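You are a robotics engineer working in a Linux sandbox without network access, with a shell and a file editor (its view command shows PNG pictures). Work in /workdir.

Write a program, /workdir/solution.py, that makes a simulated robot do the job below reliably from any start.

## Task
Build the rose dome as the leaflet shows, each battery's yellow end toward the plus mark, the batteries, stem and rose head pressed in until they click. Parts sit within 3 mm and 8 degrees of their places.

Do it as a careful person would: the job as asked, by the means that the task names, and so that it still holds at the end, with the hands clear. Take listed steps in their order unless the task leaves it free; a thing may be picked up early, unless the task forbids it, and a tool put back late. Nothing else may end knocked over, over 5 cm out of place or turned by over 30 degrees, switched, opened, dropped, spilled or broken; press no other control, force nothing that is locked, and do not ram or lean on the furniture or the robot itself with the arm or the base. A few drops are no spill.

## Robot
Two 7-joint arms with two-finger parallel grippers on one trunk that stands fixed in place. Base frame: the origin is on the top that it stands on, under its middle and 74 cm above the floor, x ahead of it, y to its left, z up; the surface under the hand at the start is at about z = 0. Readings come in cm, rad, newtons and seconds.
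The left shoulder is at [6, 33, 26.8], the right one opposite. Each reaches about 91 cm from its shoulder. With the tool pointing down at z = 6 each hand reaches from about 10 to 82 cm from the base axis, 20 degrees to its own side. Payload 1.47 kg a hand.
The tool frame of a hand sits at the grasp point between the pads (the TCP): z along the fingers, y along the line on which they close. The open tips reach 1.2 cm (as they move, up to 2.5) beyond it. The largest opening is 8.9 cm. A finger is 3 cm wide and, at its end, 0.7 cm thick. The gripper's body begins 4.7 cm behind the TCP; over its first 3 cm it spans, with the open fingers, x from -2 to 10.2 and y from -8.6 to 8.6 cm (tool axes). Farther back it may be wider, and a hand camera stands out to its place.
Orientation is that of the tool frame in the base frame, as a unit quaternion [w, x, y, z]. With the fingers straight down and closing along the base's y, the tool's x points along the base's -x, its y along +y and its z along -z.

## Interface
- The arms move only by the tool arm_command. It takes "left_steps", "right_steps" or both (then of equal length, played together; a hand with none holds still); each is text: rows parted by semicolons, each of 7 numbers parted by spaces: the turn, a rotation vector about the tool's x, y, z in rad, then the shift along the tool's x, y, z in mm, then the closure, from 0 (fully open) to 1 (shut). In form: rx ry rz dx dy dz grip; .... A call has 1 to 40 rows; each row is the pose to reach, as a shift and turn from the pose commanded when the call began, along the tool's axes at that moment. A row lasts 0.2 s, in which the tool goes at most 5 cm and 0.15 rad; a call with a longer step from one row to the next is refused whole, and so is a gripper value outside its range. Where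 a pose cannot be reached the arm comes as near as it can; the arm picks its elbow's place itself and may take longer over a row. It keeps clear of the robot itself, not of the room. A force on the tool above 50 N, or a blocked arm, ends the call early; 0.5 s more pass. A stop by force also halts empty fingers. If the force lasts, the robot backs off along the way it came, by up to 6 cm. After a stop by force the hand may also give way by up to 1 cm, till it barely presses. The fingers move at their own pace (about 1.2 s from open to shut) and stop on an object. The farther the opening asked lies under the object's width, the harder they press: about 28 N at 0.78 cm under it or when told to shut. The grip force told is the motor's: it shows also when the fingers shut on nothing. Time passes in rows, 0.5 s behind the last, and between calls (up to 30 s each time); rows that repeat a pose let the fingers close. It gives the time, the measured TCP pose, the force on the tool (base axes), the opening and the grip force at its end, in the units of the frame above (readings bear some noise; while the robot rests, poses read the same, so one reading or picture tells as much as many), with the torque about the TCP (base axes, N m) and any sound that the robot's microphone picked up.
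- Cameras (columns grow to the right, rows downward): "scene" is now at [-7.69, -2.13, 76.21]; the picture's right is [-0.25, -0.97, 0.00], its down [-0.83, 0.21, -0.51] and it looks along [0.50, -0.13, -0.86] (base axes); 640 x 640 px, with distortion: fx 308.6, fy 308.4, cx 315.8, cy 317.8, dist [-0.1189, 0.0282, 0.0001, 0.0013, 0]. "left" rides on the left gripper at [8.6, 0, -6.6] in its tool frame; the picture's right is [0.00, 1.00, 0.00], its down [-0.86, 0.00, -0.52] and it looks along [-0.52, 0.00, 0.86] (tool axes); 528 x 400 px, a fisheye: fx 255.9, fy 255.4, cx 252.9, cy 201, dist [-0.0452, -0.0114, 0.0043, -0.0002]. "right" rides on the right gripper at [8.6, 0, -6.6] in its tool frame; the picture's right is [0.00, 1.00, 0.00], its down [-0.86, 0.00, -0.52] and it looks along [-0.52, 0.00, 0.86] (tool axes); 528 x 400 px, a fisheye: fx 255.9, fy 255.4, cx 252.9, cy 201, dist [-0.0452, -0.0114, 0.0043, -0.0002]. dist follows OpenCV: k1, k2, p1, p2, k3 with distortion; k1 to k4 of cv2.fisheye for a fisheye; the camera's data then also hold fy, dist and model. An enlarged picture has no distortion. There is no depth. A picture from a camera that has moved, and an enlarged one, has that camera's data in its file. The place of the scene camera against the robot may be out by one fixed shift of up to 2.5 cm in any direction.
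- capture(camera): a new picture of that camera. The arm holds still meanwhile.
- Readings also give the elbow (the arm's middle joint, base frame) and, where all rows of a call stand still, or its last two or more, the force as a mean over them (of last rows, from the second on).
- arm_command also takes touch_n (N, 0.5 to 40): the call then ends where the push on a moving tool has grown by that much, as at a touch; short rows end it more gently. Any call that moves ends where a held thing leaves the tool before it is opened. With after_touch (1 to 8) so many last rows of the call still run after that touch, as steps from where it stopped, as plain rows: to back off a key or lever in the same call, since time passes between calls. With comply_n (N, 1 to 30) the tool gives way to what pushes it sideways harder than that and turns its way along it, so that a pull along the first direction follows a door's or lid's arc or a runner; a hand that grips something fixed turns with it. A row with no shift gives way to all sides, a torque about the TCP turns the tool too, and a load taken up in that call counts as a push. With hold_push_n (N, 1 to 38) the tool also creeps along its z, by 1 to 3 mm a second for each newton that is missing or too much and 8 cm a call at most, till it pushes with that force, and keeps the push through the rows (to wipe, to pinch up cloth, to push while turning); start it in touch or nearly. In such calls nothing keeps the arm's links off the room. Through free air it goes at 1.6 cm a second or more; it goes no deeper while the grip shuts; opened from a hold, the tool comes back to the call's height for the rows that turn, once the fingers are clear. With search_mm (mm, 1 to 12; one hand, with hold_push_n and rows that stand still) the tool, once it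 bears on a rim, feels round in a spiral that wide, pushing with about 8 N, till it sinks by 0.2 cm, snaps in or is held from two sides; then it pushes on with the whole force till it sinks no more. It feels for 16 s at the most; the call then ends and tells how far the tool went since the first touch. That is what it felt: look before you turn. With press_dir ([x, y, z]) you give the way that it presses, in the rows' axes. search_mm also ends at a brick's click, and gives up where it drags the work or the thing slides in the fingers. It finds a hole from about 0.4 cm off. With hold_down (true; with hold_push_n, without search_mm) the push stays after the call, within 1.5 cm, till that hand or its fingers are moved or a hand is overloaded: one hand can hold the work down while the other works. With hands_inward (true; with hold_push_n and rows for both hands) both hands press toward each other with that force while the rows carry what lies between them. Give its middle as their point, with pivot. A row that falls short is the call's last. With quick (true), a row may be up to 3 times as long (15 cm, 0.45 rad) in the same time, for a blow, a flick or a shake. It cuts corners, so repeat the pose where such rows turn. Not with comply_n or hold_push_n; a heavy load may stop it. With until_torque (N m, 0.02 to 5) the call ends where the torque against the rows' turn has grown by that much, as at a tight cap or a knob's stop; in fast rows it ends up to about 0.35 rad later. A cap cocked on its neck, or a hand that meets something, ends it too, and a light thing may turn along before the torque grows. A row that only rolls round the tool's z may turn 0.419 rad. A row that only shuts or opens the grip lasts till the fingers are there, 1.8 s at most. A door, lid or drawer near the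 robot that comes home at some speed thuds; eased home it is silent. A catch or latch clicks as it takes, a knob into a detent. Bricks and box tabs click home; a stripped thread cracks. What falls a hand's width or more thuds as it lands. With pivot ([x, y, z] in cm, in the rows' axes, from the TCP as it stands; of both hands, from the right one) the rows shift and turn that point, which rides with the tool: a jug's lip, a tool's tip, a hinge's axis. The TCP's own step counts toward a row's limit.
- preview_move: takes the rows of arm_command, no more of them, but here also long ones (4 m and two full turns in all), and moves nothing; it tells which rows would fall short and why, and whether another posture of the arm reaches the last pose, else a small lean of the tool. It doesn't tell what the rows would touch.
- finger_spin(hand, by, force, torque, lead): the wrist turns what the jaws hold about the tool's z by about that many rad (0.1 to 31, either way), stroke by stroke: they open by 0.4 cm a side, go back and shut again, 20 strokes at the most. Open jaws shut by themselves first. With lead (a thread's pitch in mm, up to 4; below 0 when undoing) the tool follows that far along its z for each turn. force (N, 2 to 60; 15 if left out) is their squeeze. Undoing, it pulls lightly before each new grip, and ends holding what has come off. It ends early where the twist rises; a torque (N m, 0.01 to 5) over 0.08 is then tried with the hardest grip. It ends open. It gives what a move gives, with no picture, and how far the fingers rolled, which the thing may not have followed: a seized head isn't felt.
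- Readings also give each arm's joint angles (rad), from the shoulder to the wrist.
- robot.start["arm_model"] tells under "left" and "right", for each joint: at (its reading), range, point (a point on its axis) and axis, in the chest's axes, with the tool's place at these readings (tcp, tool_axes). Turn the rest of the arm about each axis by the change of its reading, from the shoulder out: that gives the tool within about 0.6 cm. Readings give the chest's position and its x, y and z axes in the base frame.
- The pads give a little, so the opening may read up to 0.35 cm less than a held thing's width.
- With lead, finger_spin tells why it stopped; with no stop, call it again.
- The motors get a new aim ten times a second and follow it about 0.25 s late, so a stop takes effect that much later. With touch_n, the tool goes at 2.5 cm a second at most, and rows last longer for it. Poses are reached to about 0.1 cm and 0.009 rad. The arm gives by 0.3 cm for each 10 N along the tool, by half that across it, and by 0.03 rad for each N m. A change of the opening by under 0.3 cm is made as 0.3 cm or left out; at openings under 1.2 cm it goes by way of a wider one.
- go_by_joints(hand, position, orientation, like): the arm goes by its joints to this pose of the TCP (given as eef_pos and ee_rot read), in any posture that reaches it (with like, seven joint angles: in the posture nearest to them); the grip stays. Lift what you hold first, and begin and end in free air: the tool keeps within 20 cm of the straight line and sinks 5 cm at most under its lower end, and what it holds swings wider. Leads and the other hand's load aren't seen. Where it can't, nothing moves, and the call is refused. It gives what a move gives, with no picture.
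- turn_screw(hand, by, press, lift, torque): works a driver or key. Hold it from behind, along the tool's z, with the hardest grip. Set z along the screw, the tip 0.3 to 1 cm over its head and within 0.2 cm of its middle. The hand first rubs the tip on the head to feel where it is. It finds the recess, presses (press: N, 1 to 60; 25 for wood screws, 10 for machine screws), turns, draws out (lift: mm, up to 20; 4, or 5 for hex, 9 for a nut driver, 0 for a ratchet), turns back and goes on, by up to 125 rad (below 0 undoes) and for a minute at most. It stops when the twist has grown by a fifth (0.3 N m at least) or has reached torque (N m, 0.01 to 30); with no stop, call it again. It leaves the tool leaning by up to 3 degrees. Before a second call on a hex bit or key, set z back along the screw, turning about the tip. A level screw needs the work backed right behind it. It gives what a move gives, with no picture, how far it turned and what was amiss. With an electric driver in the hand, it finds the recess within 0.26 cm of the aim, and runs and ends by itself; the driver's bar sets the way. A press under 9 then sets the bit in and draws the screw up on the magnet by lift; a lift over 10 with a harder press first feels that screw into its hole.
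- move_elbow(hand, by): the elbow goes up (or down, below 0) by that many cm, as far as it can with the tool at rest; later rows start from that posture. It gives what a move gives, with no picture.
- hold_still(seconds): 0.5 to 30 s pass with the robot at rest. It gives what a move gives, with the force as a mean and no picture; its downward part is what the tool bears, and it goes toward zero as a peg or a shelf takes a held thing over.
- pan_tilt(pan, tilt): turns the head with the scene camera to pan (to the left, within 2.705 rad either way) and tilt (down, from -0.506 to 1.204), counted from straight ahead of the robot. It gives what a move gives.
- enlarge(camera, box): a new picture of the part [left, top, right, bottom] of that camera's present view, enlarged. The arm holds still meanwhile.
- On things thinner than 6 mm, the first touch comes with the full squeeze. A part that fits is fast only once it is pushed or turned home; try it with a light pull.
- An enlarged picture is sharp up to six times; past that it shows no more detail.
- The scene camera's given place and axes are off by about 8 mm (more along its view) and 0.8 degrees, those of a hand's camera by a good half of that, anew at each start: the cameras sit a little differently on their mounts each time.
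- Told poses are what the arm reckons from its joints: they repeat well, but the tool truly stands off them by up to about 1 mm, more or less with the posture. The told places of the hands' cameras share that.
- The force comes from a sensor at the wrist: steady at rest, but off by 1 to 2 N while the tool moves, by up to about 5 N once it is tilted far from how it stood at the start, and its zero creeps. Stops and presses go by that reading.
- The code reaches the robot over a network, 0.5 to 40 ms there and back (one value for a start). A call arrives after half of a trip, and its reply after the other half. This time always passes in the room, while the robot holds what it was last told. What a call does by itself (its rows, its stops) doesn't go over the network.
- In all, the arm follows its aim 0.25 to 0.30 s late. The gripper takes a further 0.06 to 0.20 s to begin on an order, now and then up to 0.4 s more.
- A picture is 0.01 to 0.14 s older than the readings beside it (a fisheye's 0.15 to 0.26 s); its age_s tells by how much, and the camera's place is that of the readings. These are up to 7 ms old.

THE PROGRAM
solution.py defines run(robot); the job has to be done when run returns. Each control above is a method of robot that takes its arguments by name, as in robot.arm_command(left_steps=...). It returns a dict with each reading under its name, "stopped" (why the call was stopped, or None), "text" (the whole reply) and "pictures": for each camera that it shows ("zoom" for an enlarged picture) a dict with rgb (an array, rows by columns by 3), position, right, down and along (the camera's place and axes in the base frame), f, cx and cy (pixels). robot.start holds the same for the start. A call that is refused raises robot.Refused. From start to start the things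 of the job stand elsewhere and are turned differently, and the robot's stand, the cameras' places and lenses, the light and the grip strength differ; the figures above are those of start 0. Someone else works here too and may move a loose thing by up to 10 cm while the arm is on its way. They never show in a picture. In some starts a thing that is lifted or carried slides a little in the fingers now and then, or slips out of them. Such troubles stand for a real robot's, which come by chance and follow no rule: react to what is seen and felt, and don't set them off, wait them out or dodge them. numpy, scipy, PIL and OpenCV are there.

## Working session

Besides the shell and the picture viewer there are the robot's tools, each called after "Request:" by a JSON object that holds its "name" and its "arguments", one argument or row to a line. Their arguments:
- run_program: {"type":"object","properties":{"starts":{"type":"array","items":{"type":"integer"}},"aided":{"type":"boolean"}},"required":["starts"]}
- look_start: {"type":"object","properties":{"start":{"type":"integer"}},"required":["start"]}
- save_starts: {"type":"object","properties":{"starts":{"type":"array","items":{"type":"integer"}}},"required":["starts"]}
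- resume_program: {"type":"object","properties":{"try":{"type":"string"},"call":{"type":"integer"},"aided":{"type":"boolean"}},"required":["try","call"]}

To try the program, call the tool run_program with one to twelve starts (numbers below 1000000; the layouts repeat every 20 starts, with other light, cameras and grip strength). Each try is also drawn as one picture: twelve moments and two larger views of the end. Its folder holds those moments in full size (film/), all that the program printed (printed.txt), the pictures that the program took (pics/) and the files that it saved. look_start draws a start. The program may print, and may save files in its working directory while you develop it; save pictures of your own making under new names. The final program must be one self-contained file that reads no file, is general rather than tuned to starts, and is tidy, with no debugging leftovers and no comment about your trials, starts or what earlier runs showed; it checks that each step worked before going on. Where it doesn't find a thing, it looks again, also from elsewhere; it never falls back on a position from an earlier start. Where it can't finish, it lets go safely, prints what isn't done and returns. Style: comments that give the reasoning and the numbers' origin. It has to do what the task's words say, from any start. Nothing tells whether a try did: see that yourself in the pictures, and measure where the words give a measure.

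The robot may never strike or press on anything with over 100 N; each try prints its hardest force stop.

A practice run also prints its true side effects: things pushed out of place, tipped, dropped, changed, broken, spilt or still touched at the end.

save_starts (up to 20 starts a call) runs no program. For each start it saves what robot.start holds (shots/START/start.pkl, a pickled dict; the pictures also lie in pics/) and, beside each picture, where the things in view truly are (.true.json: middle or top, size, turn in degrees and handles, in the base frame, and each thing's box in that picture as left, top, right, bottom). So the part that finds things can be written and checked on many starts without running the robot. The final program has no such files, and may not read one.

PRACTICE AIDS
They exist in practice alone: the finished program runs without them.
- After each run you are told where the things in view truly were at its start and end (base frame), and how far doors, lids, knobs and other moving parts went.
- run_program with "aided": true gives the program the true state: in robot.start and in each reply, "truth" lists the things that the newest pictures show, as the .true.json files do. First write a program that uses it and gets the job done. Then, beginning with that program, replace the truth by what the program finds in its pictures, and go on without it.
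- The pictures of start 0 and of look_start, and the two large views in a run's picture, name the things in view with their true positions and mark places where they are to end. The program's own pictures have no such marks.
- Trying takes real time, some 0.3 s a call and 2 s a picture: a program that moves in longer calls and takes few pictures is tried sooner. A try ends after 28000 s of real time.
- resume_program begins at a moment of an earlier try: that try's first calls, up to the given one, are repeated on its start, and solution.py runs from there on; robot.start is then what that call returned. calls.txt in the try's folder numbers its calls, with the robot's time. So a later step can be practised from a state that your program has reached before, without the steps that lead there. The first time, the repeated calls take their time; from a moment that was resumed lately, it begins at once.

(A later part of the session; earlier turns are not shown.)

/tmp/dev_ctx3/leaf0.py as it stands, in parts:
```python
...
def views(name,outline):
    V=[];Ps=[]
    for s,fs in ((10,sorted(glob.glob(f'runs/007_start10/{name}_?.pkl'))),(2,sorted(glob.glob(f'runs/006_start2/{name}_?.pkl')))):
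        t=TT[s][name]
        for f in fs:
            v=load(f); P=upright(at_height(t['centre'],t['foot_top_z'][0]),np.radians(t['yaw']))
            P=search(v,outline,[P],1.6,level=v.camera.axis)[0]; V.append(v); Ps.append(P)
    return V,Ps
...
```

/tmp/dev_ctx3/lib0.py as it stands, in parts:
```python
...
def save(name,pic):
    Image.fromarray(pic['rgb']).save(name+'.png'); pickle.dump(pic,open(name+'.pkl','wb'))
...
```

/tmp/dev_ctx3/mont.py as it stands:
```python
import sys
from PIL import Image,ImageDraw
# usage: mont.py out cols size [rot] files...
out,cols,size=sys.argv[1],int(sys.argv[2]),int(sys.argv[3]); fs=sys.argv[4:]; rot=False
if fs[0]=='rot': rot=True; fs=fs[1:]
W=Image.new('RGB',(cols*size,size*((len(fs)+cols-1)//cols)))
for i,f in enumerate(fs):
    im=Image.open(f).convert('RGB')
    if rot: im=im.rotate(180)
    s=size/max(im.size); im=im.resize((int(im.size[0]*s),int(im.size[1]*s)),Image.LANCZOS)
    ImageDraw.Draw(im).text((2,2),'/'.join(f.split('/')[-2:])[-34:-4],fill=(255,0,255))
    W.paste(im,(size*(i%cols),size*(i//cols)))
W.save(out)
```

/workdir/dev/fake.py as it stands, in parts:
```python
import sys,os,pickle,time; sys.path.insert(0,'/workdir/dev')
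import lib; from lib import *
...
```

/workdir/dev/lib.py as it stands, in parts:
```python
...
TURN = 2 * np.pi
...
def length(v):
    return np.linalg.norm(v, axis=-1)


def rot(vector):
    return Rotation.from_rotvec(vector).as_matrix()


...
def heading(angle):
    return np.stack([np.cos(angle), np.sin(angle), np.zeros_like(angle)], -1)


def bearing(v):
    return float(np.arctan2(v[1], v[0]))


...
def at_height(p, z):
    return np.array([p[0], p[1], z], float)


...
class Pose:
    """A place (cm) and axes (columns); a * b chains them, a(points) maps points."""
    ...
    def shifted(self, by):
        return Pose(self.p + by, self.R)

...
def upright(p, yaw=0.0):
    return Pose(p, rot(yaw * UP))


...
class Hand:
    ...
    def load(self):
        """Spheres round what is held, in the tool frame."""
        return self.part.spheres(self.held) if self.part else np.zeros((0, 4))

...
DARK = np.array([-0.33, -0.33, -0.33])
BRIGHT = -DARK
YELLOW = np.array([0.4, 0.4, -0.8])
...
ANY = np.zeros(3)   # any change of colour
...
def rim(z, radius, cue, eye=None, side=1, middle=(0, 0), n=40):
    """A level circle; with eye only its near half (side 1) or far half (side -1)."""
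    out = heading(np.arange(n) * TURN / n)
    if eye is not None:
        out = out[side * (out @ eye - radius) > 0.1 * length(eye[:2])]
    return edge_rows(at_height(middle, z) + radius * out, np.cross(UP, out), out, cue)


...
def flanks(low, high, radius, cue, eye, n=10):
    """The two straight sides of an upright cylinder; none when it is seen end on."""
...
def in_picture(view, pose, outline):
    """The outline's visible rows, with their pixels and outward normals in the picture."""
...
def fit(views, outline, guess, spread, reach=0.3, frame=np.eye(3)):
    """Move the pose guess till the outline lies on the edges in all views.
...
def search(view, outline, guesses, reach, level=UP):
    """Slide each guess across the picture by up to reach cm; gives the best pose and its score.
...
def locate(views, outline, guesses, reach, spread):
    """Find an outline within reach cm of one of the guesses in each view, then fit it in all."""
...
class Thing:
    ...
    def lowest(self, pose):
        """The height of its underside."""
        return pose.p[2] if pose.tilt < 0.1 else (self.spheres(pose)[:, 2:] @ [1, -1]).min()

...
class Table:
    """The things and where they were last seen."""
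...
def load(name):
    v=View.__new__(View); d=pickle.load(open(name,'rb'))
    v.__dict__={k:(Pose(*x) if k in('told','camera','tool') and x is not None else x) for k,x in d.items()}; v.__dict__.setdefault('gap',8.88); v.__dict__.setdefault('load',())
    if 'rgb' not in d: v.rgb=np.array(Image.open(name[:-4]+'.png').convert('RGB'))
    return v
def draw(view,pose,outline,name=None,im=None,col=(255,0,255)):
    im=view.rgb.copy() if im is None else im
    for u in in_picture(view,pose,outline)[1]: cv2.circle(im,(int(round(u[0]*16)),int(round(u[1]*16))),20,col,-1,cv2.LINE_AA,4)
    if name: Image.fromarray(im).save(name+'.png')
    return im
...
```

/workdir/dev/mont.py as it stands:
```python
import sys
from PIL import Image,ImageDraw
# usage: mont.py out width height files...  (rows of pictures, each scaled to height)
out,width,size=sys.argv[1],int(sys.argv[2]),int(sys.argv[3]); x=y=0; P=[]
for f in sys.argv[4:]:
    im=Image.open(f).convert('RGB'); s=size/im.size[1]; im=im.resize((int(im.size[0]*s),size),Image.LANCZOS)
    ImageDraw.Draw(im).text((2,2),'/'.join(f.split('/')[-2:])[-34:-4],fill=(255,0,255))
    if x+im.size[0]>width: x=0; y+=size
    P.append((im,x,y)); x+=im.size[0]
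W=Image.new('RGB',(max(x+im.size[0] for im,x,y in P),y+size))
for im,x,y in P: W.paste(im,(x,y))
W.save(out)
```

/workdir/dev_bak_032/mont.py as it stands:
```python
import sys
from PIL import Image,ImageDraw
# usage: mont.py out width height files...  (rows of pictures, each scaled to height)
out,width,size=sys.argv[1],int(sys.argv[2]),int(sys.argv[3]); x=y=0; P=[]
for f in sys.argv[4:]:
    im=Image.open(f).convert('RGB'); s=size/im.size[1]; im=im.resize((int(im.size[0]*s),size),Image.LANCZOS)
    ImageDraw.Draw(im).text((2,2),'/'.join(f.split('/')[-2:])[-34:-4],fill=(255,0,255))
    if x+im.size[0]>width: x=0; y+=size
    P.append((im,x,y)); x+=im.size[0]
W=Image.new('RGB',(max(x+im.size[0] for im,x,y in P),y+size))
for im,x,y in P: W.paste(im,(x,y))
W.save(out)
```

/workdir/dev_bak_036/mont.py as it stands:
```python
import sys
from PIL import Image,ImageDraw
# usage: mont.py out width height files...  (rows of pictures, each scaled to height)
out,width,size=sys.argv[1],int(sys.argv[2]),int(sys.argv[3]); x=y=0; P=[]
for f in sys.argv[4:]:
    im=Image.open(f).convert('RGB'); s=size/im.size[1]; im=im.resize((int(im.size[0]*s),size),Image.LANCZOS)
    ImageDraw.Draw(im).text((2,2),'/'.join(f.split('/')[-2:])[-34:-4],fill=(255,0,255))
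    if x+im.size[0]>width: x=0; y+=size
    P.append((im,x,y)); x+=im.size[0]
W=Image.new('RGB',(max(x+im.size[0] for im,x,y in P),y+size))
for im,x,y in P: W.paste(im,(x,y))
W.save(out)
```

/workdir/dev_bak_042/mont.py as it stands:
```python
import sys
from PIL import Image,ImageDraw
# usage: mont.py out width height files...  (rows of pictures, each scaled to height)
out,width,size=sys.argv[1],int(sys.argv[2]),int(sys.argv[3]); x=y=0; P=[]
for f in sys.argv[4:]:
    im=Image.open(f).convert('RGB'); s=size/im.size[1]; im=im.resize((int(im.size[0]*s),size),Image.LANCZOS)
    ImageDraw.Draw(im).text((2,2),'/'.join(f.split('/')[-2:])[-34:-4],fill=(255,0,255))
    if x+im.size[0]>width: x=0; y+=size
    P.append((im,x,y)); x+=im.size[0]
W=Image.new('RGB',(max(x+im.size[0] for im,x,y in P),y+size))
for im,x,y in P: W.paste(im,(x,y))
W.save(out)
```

```bash
cd /workdir; cat dev/b_arm.py; sed -n 1,128p dev/a_geom.py | grep -E "^(def|class|[A-Z_]+ =|    def )"; tail -12 runs/047_start134/calls.txt | cut -c1-200
```

```text
# ---------------------------------------------------------------- the room

def cylinder(middle, radius, top, foot=-5.0):
    """Distance from points to an upright cylinder."""
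    def distance(points):
        out = np.hypot(points[..., 0] - middle[0], points[..., 1] - middle[1]) - radius
        over = np.maximum(points[..., 2] - top, foot - points[..., 2])
        return np.where((out > 0) & (over > 0), np.hypot(out, over), np.maximum(out, over))
    return distance


def block(pose, half):
    """Distance from points to a box with these half sizes about pose."""
    back = pose.inverse()

    def distance(points):
        out = np.abs(back(points)) - half
        return length(np.maximum(out, 0)) + np.minimum(out.max(-1), 0)
    return distance


def balls(spheres):
    """Distance from points to a set of spheres (rows of x, y, z, radius)."""
    low, high = (spheres[:, :3] - spheres[:, 3:]).min(0), (spheres[:, :3] + spheres[:, 3:]).max(0)

    def distance(points):
        far = np.maximum(low - points, points - high).max(-1)   # enough for points well away
        near = points[far < 12]
        square = (near ** 2).sum(1)[:, None] + (spheres[:, :3] ** 2).sum(1) - 2 * near @ spheres[:, :3].T
        far[far < 12] = (np.sqrt(np.maximum(square, 0)) - spheres[:, 3]).min(1)
        return far
    return distance


# ---------------------------------------------------------------- the arms

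FULL_GAP = 8.88      # opening at closure 0; it falls linearly to 0 at closure 1
FINGER_HALF = 1.4    # half a fingertip's width; 2 cm higher up it is 1.5


def tip_reach(gap):
    """How far the tips stand beyond the TCP: they swing on 5.5 cm links, 1.2 open, 2.5 at most."""
    return np.sqrt(5.5 ** 2 - (gap / 2 - 0.9) ** 2) - 3.0


def finger_spheres(gap):
    """Spheres (tool frame) that fill both fingers: 0.7 cm thick at the end, 1.3 cm higher up."""
    tip = tip_reach(gap)
    one = [(x, gap / 2 + 0.35, tip - 0.35, 0.35) for x in (-1.2, -0.4, 0.4, 1.2)]
    one += [(x, gap / 2 + 0.65, tip - back, 0.7) for x in (-0.9, 0.9) for back in (1.6, 2.6, 3.6)]
    one = np.array(one)
    return np.vstack([one, one * [1, -1, 1, 1]])


def body_spheres(gap):
    """Spheres (tool frame) round the knuckles, the gripper's body and the camera on its strut."""
    tip = tip_reach(gap)
    side = np.array([(0, gap / 2 + 1.6, tip - 5.0, 1.7), (0, 0.33 * gap + 4.5, tip - 7.7, 1.7),
                     (0, 3.0, -7.0, 2.8), (0, 2.0, -11.5, 3.9)])
    middle = [(0, 0, -7.0, 2.8), (0, 0, -16.5, 5.0), (9.3, 0, -7.7, 2.5), (6.0, 0, -10.5, 1.5),
              (-4.3, 0, -10.2, 2.8)]
    return np.vstack([side, side * [1, -1, 1, 1], middle])


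class Chain:
    """One arm's kinematics, for many postures at once, from the robot's own arm model."""

    def __init__(self, model, chest):
        self.at = np.array(model["at"])
        self.low, self.high = np.array(model["range"]).T
        self.points = chest(model["point"])
        self.axes = unit(np.array(model["axis"]) @ chest.R.T)
        self.tool = chest * Pose(model["tcp"], Rotation.from_matrix(
            np.array(model["tool_axes"]).T).as_matrix())
        self.cross = np.array([np.cross(np.eye(3), a) for a in self.axes])
        self.shoulder = self.points[0]

    def forward(self, q):
        """TCP places, tool axes, and each joint's point and axis, for postures q (n, 7)."""
        n = len(q)
        R, t = np.tile(np.eye(3), (n, 1, 1)), np.zeros((n, 3))
        points, axes = np.empty((n, 7, 3)), np.empty((n, 7, 3))
        sin, cos = np.sin(q - self.at), np.cos(q - self.at)
        for j, K in enumerate(self.cross):
            points[:, j], axes[:, j] = R @ self.points[j] + t, R @ self.axes[j]
            R = R @ (np.eye(3) + sin[:, j, None, None] * K + (1 - cos[:, j, None, None]) * (K @ K))
            t = points[:, j] - R @ self.points[j]
        return R @ self.tool.p + t, R @ self.tool.R, points, axes

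    def pose(self, q):
        p, R = self.forward(q[None])[:2]
        return Pose(p[0], R[0])

    def solve(self, p, R, q, rounds=25):
        """Damped least squares from postures q to poses (p, R); gives postures and which arrived."""
        q = q.copy()
        for i in range(rounds + 1):
            tcp, tool, points, axes = self.forward(q)
            # 20 cm per rad weighs turns like shifts at about a hand's length.
            error = np.hstack([(p - tcp) / 20, rotvec(R @ tool.transpose(0, 2, 1))])
            if i == rounds:
                return q, length(error) < 0.01
            J = np.concatenate([np.cross(axes, tcp[:, None] - points) / 20, axes], 2)
            gain = np.linalg.solve(J.transpose(0, 2, 1) @ J + 0.003 * np.eye(6), error[..., None])
            step = (J @ gain)[..., 0]
            step *= np.minimum(1, 0.5 / (np.abs(step).max(1, keepdims=True) + 1e-9))
            q = np.clip(q + step, self.low + 0.12, self.high - 0.12)

    def seeds(self, p):
        """Elbow-up postures that face p, with a spread of elbow swings and wrist turns."""
        face = np.sign(self.axes[0, 2]) * bearing(p - self.shoulder)
        return np.array([[face - 0.6 * swing, 0.0, swing, 1.3, wrist, 1.2, roll]
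                         for swing, wrist in ((0, 0), (0.9, 0), (-0.9, 0), (0, 1.5), (0, -1.5))
                         for roll in (-1.6, 1.6)])

    def link_spheres(self, points, axes):
        """Spheres (n, k, 4) round the upper arm (the first four), the forearm and the wrist."""
        shoulder, bend, elbow, wrist, flange = (points[:, j] for j in (1, 2, 3, 4, 6))
        along = axes[:, 4] * np.sign(((wrist - elbow) * axes[:, 4]).sum(1, keepdims=True))
        rows = [(shoulder + (bend - shoulder) * s, 7.0) for s in (0.25, 0.5, 0.75)] + [(elbow, 8.0)]
        rows += [(wrist - along * back, 6.0) for back in (30, 22, 15, 8, 0)]
        rows += [((wrist + flange) / 2, 6.0), (flange, 4.5)]
        return np.stack([np.column_stack([c, np.full(len(c), r)]) for c, r in rows], 1)


def placed(p, R, spheres):
    """Spheres given in a frame, for n poses (p, R) of that frame: (n, k, 4)."""
    centres = spheres[:, :3] @ R.transpose(0, 2, 1) + p[:, None]
    return np.concatenate([centres, np.broadcast_to(spheres[:, 3:], (*centres.shape[:2], 1))], 2)


def room_left(spheres, obstacles):
    """The least free room (n,) between each set of spheres (n, k, 4) and the obstacles."""
    least = np.full(len(spheres), 50.0)
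    for distance in obstacles:
        least = np.minimum(least, (distance(spheres[..., :3]) - spheres[..., 3]).min(1))
    return least


class Hand:
    """One arm with its gripper and camera: plans moves clear of the room and carries them out."""

    def __init__(self, cell, name):
        self.cell, self.robot, self.name = cell, cell.robot, name
        start = cell.robot.start
        chest = Pose(start["chest position"], np.array(start["chest axes"]).T)
        self.chain = Chain(start["arm_model"][name], chest)
        self.aim = self.pose          # the commanded pose, from which rows count
        self.closure = 0.0
        self.part = None              # what it holds,
        self.held = None              # and that part's pose in the tool frame
        self.mount = Pose()           # the camera's true pose in its told frame
        self.lens = View(start["pictures"][name])
        self.camera = self.pose.inverse() * self.lens.told   # as told, in the tool frame

    def reading(self, what):
        return self.cell.last[f"{self.name}_{what}"]

    @property
    def pose(self):
        w, x, y, z = self.reading("ee_rot")
        return Pose(self.reading("eef_pos"), Rotation.from_quat([x, y, z, w]).as_matrix())

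    @property
    def q(self):
        return np.array(self.reading("joint angles"))

    @property
    def gap(self):
        return self.reading("finger_gap")

    @property
    def force(self):
        return np.array(self.reading("wrist_force"))

    def grips(self, part):
        """Whether the fingers press on something of this part's width."""
        return part.widths[0] < self.gap < part.widths[1] and self.reading("finger_force") > 0.7

    @property
    def other(self):
        return next(hand for hand in self.cell.hands if hand is not self)

    @property
    def load(self):
        """Spheres round what is held, in the tool frame."""
        return self.part.spheres(self.held) if self.part else np.zeros((0, 4))

    # ---- planning

    def spheres(self):
        """Spheres round the arm from the shoulder out, with the margin that the robot keeps between arms."""
        p, R, points, axes = self.chain.forward(self.q[None])
        tool = np.vstack([body_spheres(self.gap), finger_spheres(self.gap)[::3], self.load])
        arm = np.vstack([[*self.chain.shoulder, 7.5], self.chain.link_spheres(points, axes)[0]])
        return np.vstack([arm + [0, 0, 0, 6.0], placed(p, R, tool)[0] + [0, 0, 0, 1.0]])

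    def room(self, q, gap, ignore=(), other=True, fingers=True):
        """Free room in cm round the arm, and what it holds, in each of the postures q."""
        p, R, points, axes = self.chain.forward(q)
        links = self.chain.link_spheres(points, axes)
        tool = placed(p, R, np.vstack([body_spheres(gap)] + [finger_spheres(gap), self.load] * fingers))
        around = self.cell.obstacles(ignore) + [self.other.column(), balls(self.other.spheres()[:None if other else 1])]
        far = np.concatenate([links[:, 5:], tool], 1)
        to_upper_arm = length(far[:, 2:, None, :3] - links[:, None, :3, :3]) - far[:, 2:, None, 3] - 6.5
        return np.minimum.reduce([room_left(links[:, :5], around), to_upper_arm.min((1, 2)),
                                  room_left(far, around + [self.column()])])

    def column(self):
        """The arm's own foot and shoulder: 6.5 cm in radius, 7 cm higher than the joint."""
        return cylinder(self.chain.shoulder, 6.5, self.chain.shoulder[2] + 7)

    def postures(self, ways, gap, touched=None, other=True, need=0.8):
        """For each way (a list of poses gone through in straight lines): cost and first posture.

        The cost is infinite where no posture follows the way with the needed room to spare.
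        It prefers room, joints far from their ends, a plain elbow and a short trip.
        touched: the way ends with the fingers at these things, which then don't count.
        """
        chain = self.chain
        seeds = [np.vstack([chain.seeds(way[0].p), self.q]) for way in ways]
        q, owner = np.vstack(seeds), np.repeat(np.arange(len(ways)), len(seeds[0]))
        room, edge, first = np.full(len(q), 50.0), np.full(len(q), 9.0), q
        for k in range(len(ways[0])):
            p, R = np.array([way[k].p for way in ways]), np.array([way[k].R for way in ways])
            before = q
            q, ok = chain.solve(p[owner], R[owner], q, 10 if k else 25)
            if k:
                ok &= np.abs(q - before).max(1) < 1.0
            else:
                first = q
            q, first, owner, room, edge = q[ok], first[ok], owner[ok], room[ok], edge[ok]
            if not len(q):
                break
            at_work = touched is not None and k == len(ways[0]) - 1
            # Steps in between count too: a thing as thin as the stem fits between two poses.
            for share in (1,) if at_work or not k else (1 / 3, 2 / 3, 1):
                room = np.minimum(room, self.room(before[ok] + share * (q - before[ok]), gap,
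                                                  touched if at_work else (), other, not at_work))
            edge = np.minimum(edge, np.minimum(q - chain.low, chain.high - q).min(1))
        cost = (0.6 * np.maximum(0, 4 - room) + 5 * np.maximum(0, 0.45 - edge)
                + 0.5 * np.abs(first[:, 2]) + 0.3 * np.abs(first[:, 4])
                + 1.5 * np.maximum(0, 0.5 - np.abs(first[:, 5]))
                + 0.15 * length((first - self.q) * [1, 1, 1, 1, 1, 1, 0.6]))
        cost[room < need] = np.inf
        costs, best = np.full(len(ways), np.inf), np.zeros((len(ways), 7))
        for i in np.argsort(-cost):
            costs[owner[i]], best[owner[i]] = cost[i], first[i]
        return costs, best

    def route(self, goal):
        """Postures to pass on the way to the posture goal, joined by straight joint moves."""
        start, chain = self.q, self.chain
        ends = self.room(np.array([start, goal]), self.gap)
        # A heavy part hangs from its knob: tilted, it would turn in the fingers.
        plumb = self.held.axis if self.part and self.part.heavy else None

        def free(a, b):
            q = np.linspace(a, b, int(np.abs(b - a).max() / 0.04) + 2)
            p, R = chain.forward(q)[:2]
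            # 2.5 cm of room on the way; near an end that has less, as much as it has.
            need = np.minimum.reduce([np.full(len(q), 2.5)] + [
                room - 0.3 + 4 * np.abs(q - end).max(1) for room, end in zip(ends, (start, goal))])
            level = plumb is None or (R[:, 2] @ plumb).min() > np.cos(0.2)
            return level and bool((self.room(q, self.gap) >= need).all())

        if free(start, goal):
            return [goal]
        # Stations: each end raised, and postures in between raised and drawn in at random.
        random = np.random.default_rng(0)
        lifts = np.array([6.0, 14.0, 24.0])
        share = np.concatenate([np.zeros(3), np.ones(3), random.uniform(0, 1, 70)])
        q = start + share[:, None] * (goal - start)
        q[6:] += random.normal(0, 0.35, (70, 7)) * [1, 0.3, 0.5, 0.3, 0.3, 0.3, 1]
        p, R = chain.forward(q)[:2]
        p[:, 2] += np.concatenate([lifts, lifts, random.uniform(0, 28, 70)])
        if plumb is not None:
            R = np.array([between(r @ plumb, UP) @ r for r in R])
        q, ok = chain.solve(p, R, q)
        q = q[ok & (self.room(q, self.gap) > 2.5)]
        nodes = np.vstack([start, goal, q])
        span = length((nodes[:, None] - nodes) * [1.5, 1.5, 1, 1, 0.6, 0.6, 0.4]) + 0.3
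        checked = set()
        for _ in range(400):   # shortest path first; an edge is only checked when it is used
            reach, before = dijkstra(span, indices=1, return_predecessors=True)
            if not np.isfinite(reach[0]):
                break
            path = [0]
            while path[-1] != 1:
                path.append(before[path[-1]])
            for a, b in zip(path, path[1:]):
                if (a, b) not in checked and not free(nodes[a], nodes[b]):
                    span[a, b] = span[b, a] = np.inf
                    break
                checked.add((a, b))
            else:
                return list(nodes[path[1:]])
        return None

    # ---- moving

    def travel(self, pose, posture):
        """Go by joints through free air to pose, in this posture. False if no way is found."""
        route = self.route(posture)
        if route is None:
            return False
        legs = []
        for a, b in zip([self.q] + route, route):
            # Legs that stay near their chord leave the robot no reason to pick its own detour.
            for n in range(1, 9):
                p = self.chain.forward(np.linspace(a, b, 2 * n + 1))[0]
                if (length(p[1::2] - (p[:-1:2] + p[2::2]) / 2).max() < 8
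                        and (np.minimum(p[:-1:2, 2], p[2::2, 2]) - p[1::2, 2]).max() < 2.5):
                    break
            legs += list(np.linspace(a, b, n + 1)[1:])
        for q in legs:
            if not self.leg(pose if q is legs[-1] else self.chain.pose(q), q):
                return False
        return True

    def leg(self, pose, posture):
        x, y, z, w = Rotation.from_matrix(pose.R).as_quat()
        try:
            self.cell.note(self.robot.go_by_joints(
                hand=self.name, position=[float(v) for v in pose.p],
                orientation=[float(v) for v in (w, x, y, z)], like=[float(v) for v in posture]))
        except self.robot.Refused:
            log("refused", self.name, self.pose.p, pose.p, self.q, posture)   #D
            # The tool can still be led along the same way in rows, unless the wrist has to flip.
            if np.abs(posture - self.q)[[2, 4]].max() > 1.5:
                return False
            way = [self.chain.pose(q) for q in np.linspace(self.q, posture, 13)[1:-1]]
            return self.follow(way + [pose], step=4.0) is None
        arrived = not self.cell.last["stopped"] and length(self.pose.p - pose.p) < 0.6
        if not arrived: log("TRAVEL STOPPED", self.name, self.cell.last["stopped"], self.pose.p, pose.p)   #D
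        self.aim = pose if arrived else self.pose
        return arrived

    def go(self, ways, extra=0.0, **how):
        """Travel to the start of the best of these ways; gives its number, or None."""
        costs, postures = self.postures(ways, self.gap, **how)
        costs = costs + extra
        for i in np.argsort(costs)[:4]:
            if np.isfinite(costs[i]) and self.travel(ways[i][0], postures[i]):
                return i
        return None

    def send(self, poses, **options):
        """One call with these poses as its rows; gives why it stopped early, or None."""
        steps = [self.aim.inverse() * pose for pose in poses]
        rows = [" ".join(f"{v:.4f}" for v in (*rotvec(s.R), *(10 * s.p), self.closure)) for s in steps]
        self.cell.note(self.robot.arm_command(**{f"{self.name}_steps": ";".join(rows)}, **options))
        stopped = self.cell.last["stopped"]
        if stopped and "as much as was asked" not in stopped: log("STOP", self.pose.p, poses[-1].p, self.q, self.room(self.q[None], self.gap), stopped)   #D
        # After a stop or a push, the robot counts from where the tool is.
        self.aim = self.pose if stopped or "hold_push_n" in options else poses[-1]
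        return stopped

    def follow(self, way, step=2.5, **options):
        """Move through these poses, at most step cm a row; gives why it stopped early, or None."""
        poses = []
        for a, b in zip([self.aim] + way, way):
            turn = length(rotvec(a.R.T @ b.R))
            n = int(np.ceil(max(length(b.p - a.p) / step, turn / 0.12, 1)))
            poses += [a.toward(b, i / n) for i in range(1, n + 1)]
        for i in range(0, len(poses), 40):
            stopped = self.send(poses[i:i + 40], **options)
            if stopped:
                return stopped
            if length(self.pose.p - self.aim.p) > 0.6:
                log("SHORT", self.pose.p, self.aim.p, self.q, self.room(self.q[None], self.gap), self.force, [l for l in self.cell.last["text"].split("\n") if not l.startswith(("left_","right_","chest","head"))])   #D
                self.aim = self.pose   # the robot has given up the pose that it could not reach
                return "the pose is out of reach"
        return None

    def glide(self, *way, **options):
        """Move through free air, where nothing should stop the hand."""
        stopped = self.follow(list(way), **options)
        if stopped:
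            raise Trouble(f"the {self.name} hand was stopped on its way: {stopped}")

    def align(self, point, target):
        """Bring a point of the tool frame right over target: left to itself, the arm lands up to 1 mm aside."""
        for _ in range(3):
            miss = (target - self.pose(point)) * [1, 1, 0]
            log("  miss", miss)   #D
            if length(miss) < 0.035:
                break
            self.glide(self.aim.shifted(miss))

    def set_gap(self, gap):
        self.closure = float(np.clip(1 - gap / FULL_GAP, 0, 1))
        self.send([self.aim])

    # ---- looking

    def screen(self):
        """What hides things from the camera: the fingers at their opening, and the load."""
        return self.gap, np.zeros((0, 4)) if self.part and self.part.clear else self.load

    def shot(self, points, margin):
        """An enlarged picture of these points and what lies within margin cm of them."""
        # A picture is up to 0.26 s older than its readings, so the arm has to have come to rest.
        self.cell.note(self.robot.hold_still(seconds=0.5))
        tool, points = self.pose, np.atleast_2d(points)
        camera = tool * self.camera * self.mount
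        pixels = self.lens.pixels(points, camera)
        rims = self.lens.focal[0] * np.arctan(margin / length(points - camera.p))[:, None]
        low, high = (pixels - rims).min(0), (pixels + rims).max(0)
        # Six times is the most that an enlargement gains.
        half = np.clip((high - low).max() / 2, self.lens.size[0] / 12, self.lens.size[1] / 2)
        middle = np.clip((low + high) / 2, half, self.lens.size - half)
        box = [int(v) for v in (*(middle - half), *(middle + half))]
        picture = self.robot.enlarge(camera=self.name, box=box)["pictures"]["zoom"]
        return View(picture, self.mount, tool, *self.screen())

    def vantage(self, tool, points):
        """The pose tool, moved to or from its camera's side till the most of the points show."""
        view = copy(self.lens)
        view.gap, view.load = self.screen()

        def merit(pose):
            view.tool, view.camera = pose, pose * self.camera
            return view.shows(points).mean() - 0.012 * length(pose.p - tool.p)
        side = heading(bearing(tool.R[:, 0]))
        return max((tool.shifted(by * side) for by in np.arange(-12, 12.1, 2)), key=merit)
TURN = 2 * np.pi
class Trouble(Exception):
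class Lost(Trouble):
    def __init__(self, thing, how="is gone from where it was"):
def unit(v):
def length(v):
def rot(vector):
def rotvec(matrix):
def heading(angle):
def bearing(v):
def wrap(angle, period=TURN):
def at_height(p, z):
def between(a, b):
def axes_from(z, y):
def pointing_down(camera_side, lean=0.0):
class Pose:
    def __init__(self, p=(0, 0, 0), R=np.eye(3)):
    def __mul__(self, other):
    def __call__(self, points):
    def inverse(self):
    def shifted(self, by):
    def turned(self, by, about):
    def toward(self, other, share):
    def axis(self):
    def yaw(self):
    def tilt(self):
def upright(p, yaw=0.0):
160 231.0 s arm_command
161 232.0 s hold_still
162 232.1 s enlarge
163 233.8 s arm_command
164 235.3 s arm_command
165 238.7 s arm_command
166 239.9 s arm_command
167 241.8 s arm_command
168 244.1 s go_by_joints
169 246.0 s go_by_joints
170 248.6 s go_by_joints
171 251.1 s go_by_joints
```

```bash
cd /workdir; R=runs/038_start; python3 dev/mont.py /tmp/m.png 1800 300 ${R}1013/v011_drop_pair{1,2,4}.png ${R}1007/v010_drop_pair{1,2,4}.png ${R}1008/v016_drop_star{1,2,4}.png ${R}1007/v019_drop_bow{1,2,4}.png ${R}1008/v007_drop_ring{1,2,4}.png ${R}1007/v022_drop_stem{1,2,4}.png ${R}1008/v013_drop_trio{1,2,4}.png ${R}1008/v019_drop_bow{1,2,4}.png; python3 -c "
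import pickle,glob
for f in sorted(glob.glob('runs/038_start*/t0*.pkl')):
    t=pickle.load(open(f,'rb'))[0]; print(f[5:],t['name'],t['centre'],t['yaw'],t['tilt'])
print(t)"
```

```text
038_start1003/t008.pkl large leaf pair [9.3, -43.0, 0.9] 82.0 178
038_start1003/t011.pkl small leaf trio [13.9, 36.8, 0.9] 17.0 0
038_start1003/t016.pkl satin bow [37.0, -33.7, 1.4] -26.0 144
038_start1003/t019.pkl rose stem [27.4, 63.4, -73.5] 102.0 94
038_start1003/t022.pkl silk rose head [46.8, -42.4, 2.1] 123.0 72
038_start1003/t025.pkl moss cover [29.5, -51.8, 2.0] -4.0 0
038_start1007/t007.pkl light ring [43.6, -47.5, 0.6] 43.0 0
038_start1007/t010.pkl large leaf pair [13.3, 49.8, 1.0] -58.0 71
038_start1007/t013.pkl small leaf trio [16.6, 45.5, 0.9] 88.0 0
038_start1007/t016.pkl sepal star [29.2, 37.0, 0.6] 149.0 0
038_start1007/t019.pkl satin bow [24.2, -56.6, 1.4] 119.0 144
038_start1007/t022.pkl rose stem [40.9, 44.1, 0.5] -59.0 94
038_start1007/t025.pkl silk rose head [23.4, 13.8, 2.0] -35.0 77
038_start1007/t028.pkl moss cover [19.7, -26.4, 2.0] -174.0 0
038_start1008/t007.pkl light ring [39.8, -18.6, 2.1] -86.0 90
038_start1008/t010.pkl large leaf pair [27.0, 55.0, 1.0] 169.0 71
038_start1008/t013.pkl small leaf trio [43.9, -53.0, 0.9] -114.0 0
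038_start1008/t016.pkl sepal star [29.0, -36.8, 0.5] 17.0 178
038_start1008/t019.pkl satin bow [18.4, -45.7, 1.4] -104.0 0
038_start1008/t022.pkl rose stem [16.5, 25.8, 0.5] -87.0 94
038_start1013/t008.pkl light ring [27.8, -44.4, 0.6] -2.0 0
038_start1013/t011.pkl large leaf pair [19.7, 60.4, 0.9] 21.0 178
038_start1013/t014.pkl small leaf trio [21.1, 59.4, 0.9] -170.0 0
038_start1013/t017.pkl sepal star [18.5, 46.1, 0.5] -164.0 178
038_start1013/t020.pkl satin bow [36.1, -30.6, 1.4] 112.0 0
038_start1013/t024.pkl silk rose head [51.3, -42.4, 2.1] -68.0 72
038_start1013/t027.pkl moss cover [22.8, -20.7, 2.0] -89.0 0
038_start1016/t008.pkl light ring [22.9, -50.3, 0.6] 48.0 0
038_start1016/t011.pkl large leaf pair [16.2, 44.5, 0.9] -30.0 178
038_start1016/t014.pkl small leaf trio [19.9, -40.4, 0.9] -174.0 0
038_start1016/t017.pkl sepal star [35.2, -14.2, 0.5] -77.0 178
038_start1016/t021.pkl rose stem [47.7, 41.5, 0.5] 4.0 94
{'name': 'rose stem', 'centre': [47.7, 41.5, 0.5], 'size': [1.3, 1.3, 7.7], 'yaw': 4.0, 'tilt': 94, 'foot_top_z': [-0.5, 1.6]}
```

View /tmp/m.png

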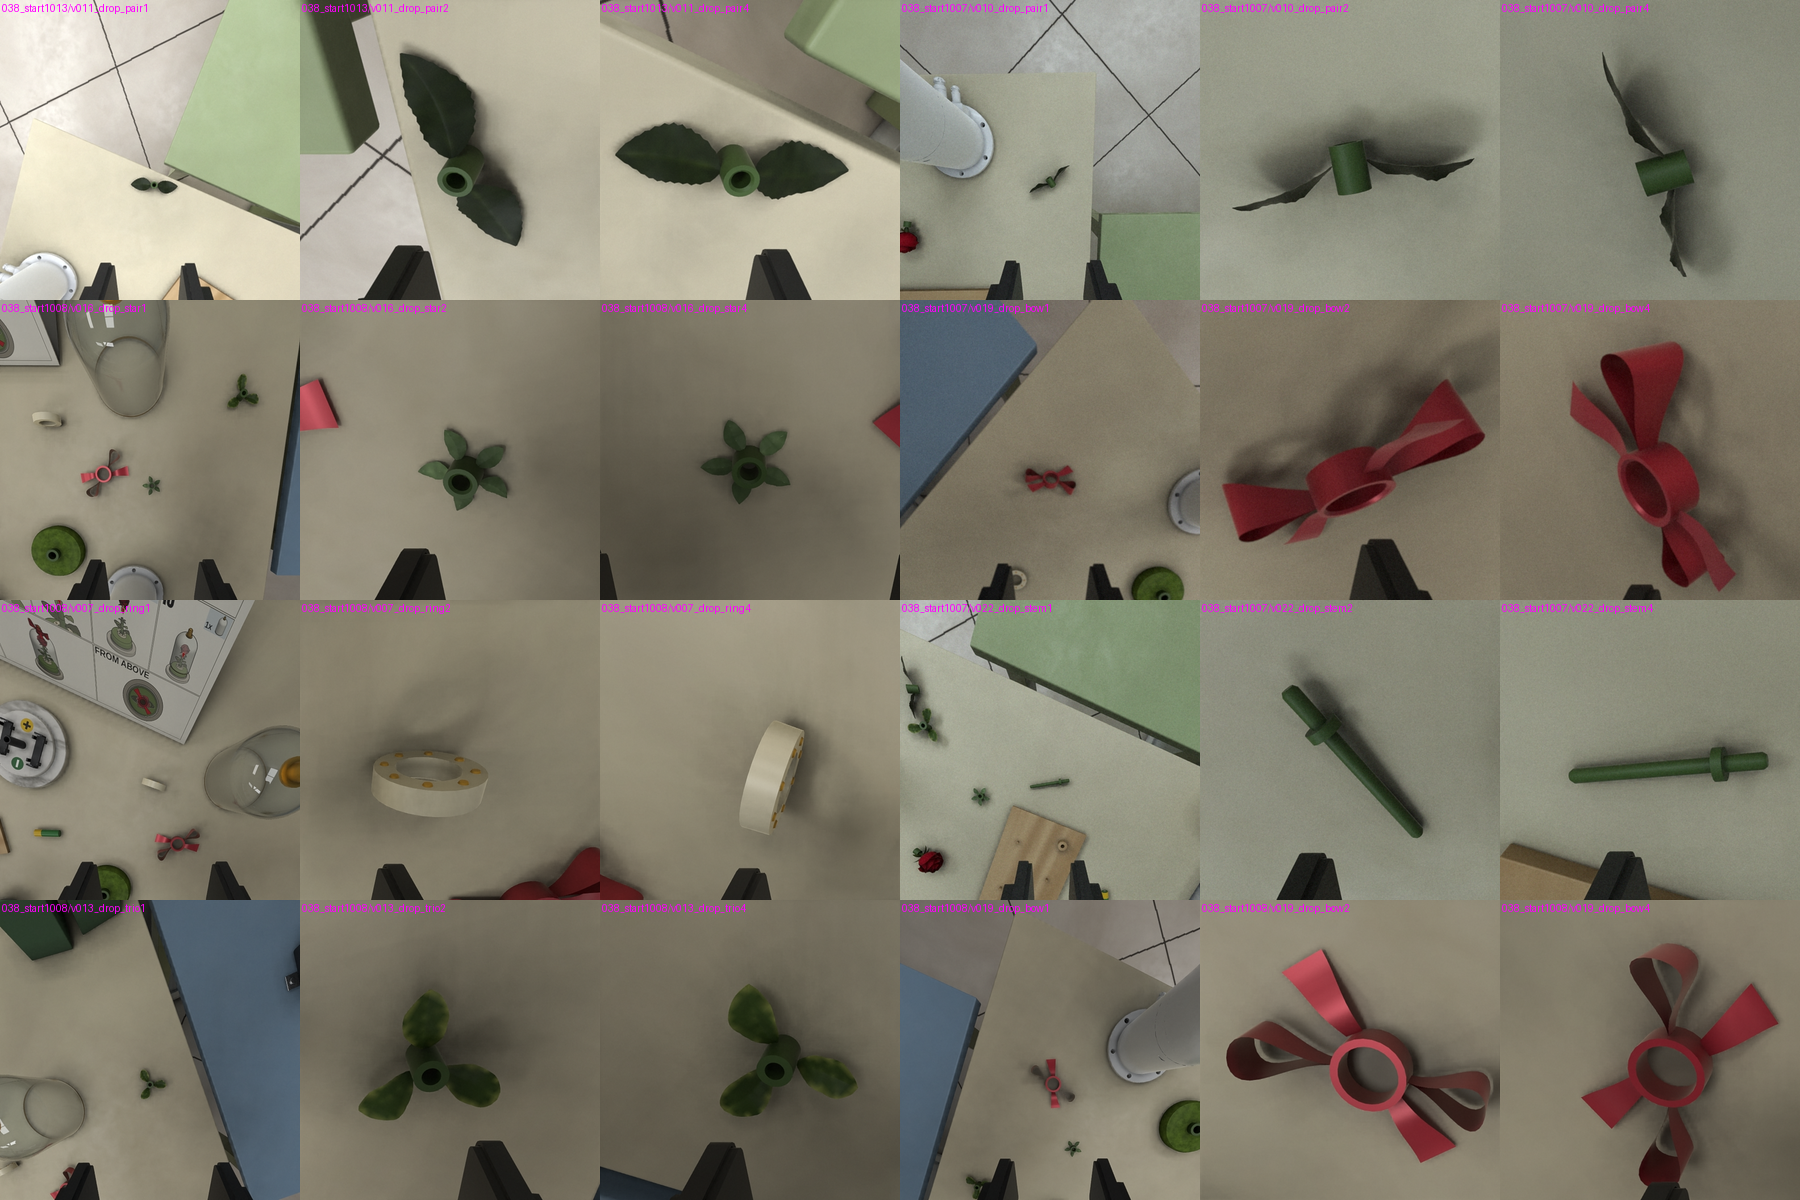

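```bash
cd /workdir; for f in $(grep -l "^SLIP" runs/*/log.txt); do echo "$f: $(grep -m1 '^mount' $f | sed 's/.*\] \[.*\] \[\(.*\)\] .* \[.*/\1/')"; grep "^SLIP" $f | cut -c1-110; done 2>/dev/null | tail -70; ls runs | wc -l; grep -l "^END" runs/0[2-4]*/log.txt | wc -l
```

```text
runs/033_start46/log.txt: 31.3  -3.77 -0.01
SLIP leaf trio [25.09 -6.43 14.49] 3.28 1.2 stopped in row 3 (right hand): the held thing left the tool; the c
runs/033_start49/log.txt: 19.45 -6.99  0.01
SLIP leaf pair [25.6  20.95 14.73] 0.0 22.7 stopped (right hand): the held thing left the tool; the commanded 
runs/034_start76/log.txt: 27.84 -2.26 -0.01
SLIP dome [ 42.76 -35.8    6.07] 0.0 16.1 stopped in row 7 (right hand): the held thing left the tool; the com
runs/036_start85/log.txt:  38.64 -11.99  -0.  
SLIP battery [40.81  4.4   5.76] 0.0 21.3 stopped in row 6 (left hand): the held thing left the tool; the comm
SLIP rose head [32.96  4.69 10.57] 0.76 1.5 stopped (right hand): the held thing left the tool; the commanded 
runs/038_start83/log.txt: 42.81  1.61  0.  
SLIP bow [42.64  1.77 21.24] 2.85 2.9 stopped in row 4 (left hand): the held thing left the tool; the commande
runs/038_start87/log.txt: 35.37 -5.9  -0.  
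SLIP bow [35.4  -5.98 21.9 ] 2.71 0.6 None
runs/038_start93/log.txt:  36.75 -10.96   0.01
SLIP bow [ 37.36 -38.43   7.05] 2.73 0.0 stopped in row 7 (right hand): the held thing left the tool; the comm
SLIP bow [ 37.68 -38.59   3.6 ] 2.73 0.0 stopped in row 4 (right hand): the held thing left the tool; the comm
SLIP bow [ 37.34 -38.65   6.5 ] 2.93 1.5 stopped in row 7 (right hand): the held thing left the tool; the comm
SLIP bow [ 38.58 -38.68   5.08] 2.68 0.1 stopped in row 6 (right hand): the held thing left the tool; the comm
runs/039_start85/log.txt:  38.63 -12.01   0.01
SLIP leaf pair [30.48 30.47  2.42] 0.0 20.4 stopped in row 4 (left hand): the held thing left the tool; the co
runs/039_start93/log.txt:  36.74 -10.97  -0.01
SLIP bow [ 38.92 -39.03  10.97] 1.8 0.0 stopped in row 2 (right hand): the held thing left the tool; the comma
SLIP bow [ 39.37 -39.47   6.85] 2.4 0.0 stopped in row 7 (right hand): the held thing left the tool; the comma
runs/040_start93/log.txt:  36.74 -10.97   0.01
SLIP bow [ 34.98 -37.5    2.05] 0.0 21.4 stopped in row 10 (right hand): the held thing left the tool; the com
SLIP bow [ 34.46 -36.45   7.24] 0.0 22.0 stopped in row 7 (right hand): the held thing left the tool; the comm
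runs/041_start113/log.txt:  37.04 -10.86   0.01
SLIP bow [ 44.61 -41.55  13.08] 2.75 0.3 None
SLIP bow [ 44.2 -41.1   1.3] 2.35 2.2 stopped in row 12 (right hand): the held thing left the tool; the comman
runs/041_start87/log.txt: 35.36 -5.89  0.01
SLIP bow [ 29.94 -40.04   1.14] 2.65 0.9 stopped in row 2 (right hand): the held thing left the tool; the comm
SLIP bow [ 29.86 -40.06   1.37] 2.71 1.3 stopped in row 2 (right hand): the held thing left the tool; the comm
SLIP bow [ 30.93 -40.14   6.8 ] 2.28 0.0 stopped in row 7 (right hand): the held thing left the tool; the comm
SLIP bow [ 36.43 -40.79   2.74] 2.48 0.0 stopped in row 3 (right hand): the held thing left the tool; the comm
SLIP bow [ 36.49 -40.79   7.14] 2.32 0.1 stopped in row 7 (right hand): the held thing left the tool; the comm
runs/041_start88/log.txt: 37.2   5.53 -0.02
SLIP bow [ 30.91 -27.75   7.14] 2.64 1.2 stopped in row 7 (left hand): the held thing left the tool; the comma
SLIP bow [ 31.73 -35.03   6.84] 2.49 0.0 stopped in row 7 (right hand): the held thing left the tool; the comm
SLIP bow [ 31.78 -35.22   4.61] 2.23 0.0 stopped in row 5 (right hand): the held thing left the tool; the comm
runs/041_start90/log.txt: 37.25 13.44 -0.01
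SLIP bow [ 8.41 -9.58  7.07] 2.73 0.1 stopped in row 7 (left hand): the held thing left the tool; the commande
runs/041_start93/log.txt:  36.75 -10.95  -0.01
SLIP bow [ 37.45 -38.43   7.25] 3.28 1.0 stopped in row 7 (right hand): the held thing left the tool; the comm
runs/042_start93/log.txt:  36.74 -10.96  -0.  
SLIP bow [ 37.4  -38.44   7.11] 1.67 0.0 stopped in row 7 (right hand): the held thing left the tool; the comm
runs/043_start120/log.txt:  38.19 -12.99  -0.01
SLIP bow [ 38.13 -12.94  21.87] 2.77 0.4 None
runs/043_start121/log.txt: 33.29  2.58  0.01
SLIP bow [33.34  2.82 22.27] 2.73 0.0 None
runs/043_start122/log.txt: 21.64 -1.41  0.  
SLIP bow [21.66 -1.46 22.44] 2.72 0.1 None
runs/043_start123/log.txt: 42.9   1.61  0.01
SLIP bow [42.71  1.56 22.37] 2.71 0.1 None
runs/043_start124/log.txt:  21.93 -12.09   0.02
SLIP bow [ 21.84 -11.97  22.4 ] 2.79 0.0 None
runs/043_start125/log.txt:  38.52 -11.95   0.01
SLIP bow [ 38.54 -12.    22.44] 2.75 0.1 None
runs/043_start126/log.txt: 28.38 -9.92  0.  
SLIP bow [28.33 -9.89 22.4 ] 2.75 0.4 None
runs/043_start127/log.txt: 35.23 -5.85 -0.01
SLIP bow [35.36 -5.73 22.41] 2.76 0.1 None
runs/043_start128/log.txt: 37.15  5.45 -0.03
SLIP bow [37.04  5.41 22.44] 2.71 0.1 None
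runs/043_start129/log.txt: 19.46 -6.88 -0.02
SLIP bow [19.48 -6.78 22.4 ] 2.81 0.0 None
runs/046_start129/log.txt: 19.47 -6.88 -0.01
SLIP bow [ 19.38 -43.61   5.96] 1.57 0.0 stopped in row 7 (right hand): the held thing left the tool; the comm
runs/047_start134/log.txt: 15.18  9.73  0.  
SLIP battery [15.94  7.16  4.65] 0.0 18.5 stopped in row 10 (left hand): the held thing left the tool; the com
138
60
```

```bash
cd /workdir; cp -r dev dev_bak_047; cat > /tmp/fall.py <<'EOF'
import sys,glob,pickle,time
sys.path.insert(0,'/workdir/dev')
import lib
from lib import *
T=Table(); P={p.name.split()[-1]:p for p in T.parts}
def ring_any(eye):
    face = 1.1 * (eye[2] > 0.55)
    rows = [rim(face, 2.2, BRIGHT, n=32), rim(face, 1.3, DARK, n=24)]
    rows += [rim(1.1, 0.185, YELLOW, middle=1.755 * heading(k * TURN / 8), n=6) for k in range(8) if face]
    if abs(eye[2]) < 0.8*length(eye[:2]):
        far = rim(1.1 - face, 2.2, ANY, eye, 1, n=32); far[:, 8] = 1 - 2*(face>0)
        rows = [r * ([1]*9+[0]*3) for r in rows[:2]] + rows[2:] + [far, flanks(0,1.1,2.2,ANY,eye,4)]
    return np.vstack(rows)
P['ring'].outline=ring_any
RESTS=dict(pair=[(0,0),(180,0),(71,0)],trio=[(0,0),(180,0),(51,-90)],star=[(0,0),(180,0),(49,-90)],ring=[(0,0),(180,0),(90,0)],
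  bow=[(0,0),(180,0),(144,0),(144,20),(144,-20),(70,0)],stem=[(94,0)],cover=[(0,0)])
def gauge_fallen(self,views,place,rests):
    found=[]
    for tilt,side in rests:
        rest=Pose(R=rot(np.radians(tilt)*heading(np.radians(side))))
        rest=rest.shifted(-at_height(rest(self.solid[:,:3].mean(0)),self.lowest(rest)))
        span=TURN if tilt%180 else TURN/(self.turns or 48)
        guesses=[upright(place,yaw)*rest for yaw in np.arange(0,span-0.01,0.13)]
        guess=max(guesses,key=lambda g:sum(search(v,self.outline,[g],4.5)[1] for v in views[::2]))
        pose,_=locate(views,self.outline,[guess],4.5,[.3,.3,.5,.15,.15,.15])
        pose,score=fit(views,self.outline,pose,[.3,.3,.3,.15,.15,.15])
        n=sum(len(in_picture(v,pose,self.outline)[0]) for v in views)
        found.append(((score-.3)*n,score,pose,tilt,side))
    return found
sel=sys.argv[1:]
for f in sorted(glob.glob('/workdir/runs/038_start*/t0*.pkl')):
    t=pickle.load(open(f,'rb'))[0]; nm=t['name'].split()[-1]
    if nm not in RESTS or nm not in sel: continue
    vs=[load(g) for g in sorted(glob.glob(f[:-8]+'v'+f[-7:-4]+'_drop*.pkl'))]
    if len(vs)<6: continue
    t0=time.time(); place=at_height(np.array(t['centre'])+np.random.default_rng(1).normal(size=3)*.7,0)
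    fs=gauge_fallen(P[nm],vs[2:6],place,RESTS[nm]); b=max(fs,key=lambda x:x[0])
    down=-b[2].R[2]
    print(f[23:-4],nm,t['tilt'],'|',' '.join('%d:%.2f/%d/%d'%(x[3],x[1],x[0],np.degrees(x[2].tilt)) for x in fs),'| tilt %.0f down-az %.0f'%(np.degrees(b[2].tilt),np.degrees(bearing(down))),b[2](P[nm].solid[:,:3].mean(0))-t['centre'],'%.0fs'%(time.time()-t0),flush=True)
    Image.fromarray(np.hstack([cv2.resize(draw(v,b[2],P[nm].outline),(400,400)) for v in vs[2:6:2]])).save('/tmp/f_%s_%s.png'%(nm,f[23:-4].replace('/','_')))
EOF
cd /tmp; (python3 /tmp/fall.py pair star stem > /tmp/o1 2>&1 &) ; python3 /tmp/fall.py trio ring bow cover; sleep 20; cat /tmp/o1
```

```text
1003/t025 cover 0 | 0:0.78/153/0 | tilt 0 down-az -74 [-0.07 -0.04 -0.69] 0s
1007/t007 ring 0 | 0:0.86/232/0 180:0.90/134/179 90:0.10/-73/89 | tilt 0 down-az -159 [-0.02 -0.1  -0.05] 7s
1007/t013 trio 0 | 0:0.69/196/0 180:0.49/96/179 51:0.18/-62/42 | tilt 1 down-az -152 [ 0.06 -0.53  0.2 ] 11s
1007/t019 bow 144 | 0:0.16/-51/6 180:0.20/-36/173 144:0.48/61/143 144:0.48/62/143 144:0.39/32/143 70:0.15/-40/68 | tilt 143 down-az -90 [-0.2  -0.23  0.4 ] 21s
1008/t007 ring 90 | 0:0.05/-103/9 180:0.06/-53/176 90:0.62/114/90 | tilt 90 down-az -91 [0.01 0.13 0.01] 6s
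1008/t013 trio 0 | 0:0.48/88/0 180:0.36/27/179 51:0.18/-61/44 | tilt 0 down-az 92 [0.28 0.67 0.25] 11s
1008/t019 bow 0 | 0:0.59/107/0 180:0.45/56/177 144:0.14/-59/151 144:0.10/-70/145 144:0.09/-71/144 70:0.09/-58/74 | tilt 1 down-az 45 [ 0.02  0.   -0.5 ] 24s
1013/t008 ring 0 | 0:0.94/266/0 180:0.98/151/179 90:0.11/-62/96 | tilt 0 down-az -37 [-0.07  0.05 -0.05] 7s
1013/t014 trio 0 | 0:0.59/147/0 180:0.42/61/179 51:0.13/-77/48 | tilt 0 down-az -22 [0.48 0.06 0.22] 11s
1013/t020 bow 0 | 0:0.66/134/0 180:0.47/63/178 144:0.17/-44/147 144:0.07/-82/150 144:0.12/-58/145 70:0.06/-62/70 | tilt 1 down-az 71 [-0.    0.08 -0.52] 23s
1013/t027 cover 0 | 0:0.79/157/0 | tilt 1 down-az -121 [-0.04 -0.03 -0.61] 0s
1016/t008 ring 0 | 0:0.86/234/0 180:0.91/135/179 90:0.12/-62/91 | tilt 0 down-az 9 [-0.02  0.13 -0.07] 7s
1003/t019 stem 94 | 94:0.00/0/94 | tilt 94 down-az -90 [ 0.24  0.58 74.09] 1s
1007/t010 pair 71 | 0:0.12/-75/4 180:0.10/-83/172 71:0.58/87/71 | tilt 71 down-az -84 [-0.2  -0.17 -0.02] 11s
1007/t016 star 0 | 0:0.48/88/1 180:0.35/24/175 49:0.16/-61/50 | tilt 2 down-az -162 [ 0.2  -0.13  0.18] 9s
1007/t022 stem 94 | 94:0.70/101/93 | tilt 94 down-az -86 [0.2  0.13 0.05] 3s
1008/t010 pair 71 | 0:0.14/-65/6 180:0.13/-73/176 71:0.62/123/71 | tilt 71 down-az -84 [ 0.02  0.29 -0.02] 10s
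1008/t016 star 178 | 0:0.28/-11/8 180:0.41/55/174 49:0.20/-50/45 | tilt 174 down-az -91 [-0.16 -0.   -0.27] 9s
1013/t011 pair 178 | 0:0.36/24/3 180:0.62/133/177 71:0.10/-75/75 | tilt 178 down-az -90 [-0.06  0.   -0.36] 11s
1013/t017 star 178 | 0:0.31/6/4 180:0.51/107/176 49:0.20/-49/50 | tilt 176 down-az 81 [ 0.12 -0.   -0.4 ] 11s
1016/t011 pair 178 | 0:0.45/65/1 180:0.69/164/176 71:0.14/-68/66 | tilt 177 down-az 83 [-0.07  0.07 -0.47] 12s
1016/t017 star 178 | 0:0.33/15/3 180:0.53/114/175 49:0.21/-45/36 | tilt 176 down-az 44 [-0.1   0.17 -0.24] 10s
1016/t021 stem 94 | 94:0.68/94/93 | tilt 94 down-az -87 [-0.11 -0.16  0.04] 4s
```

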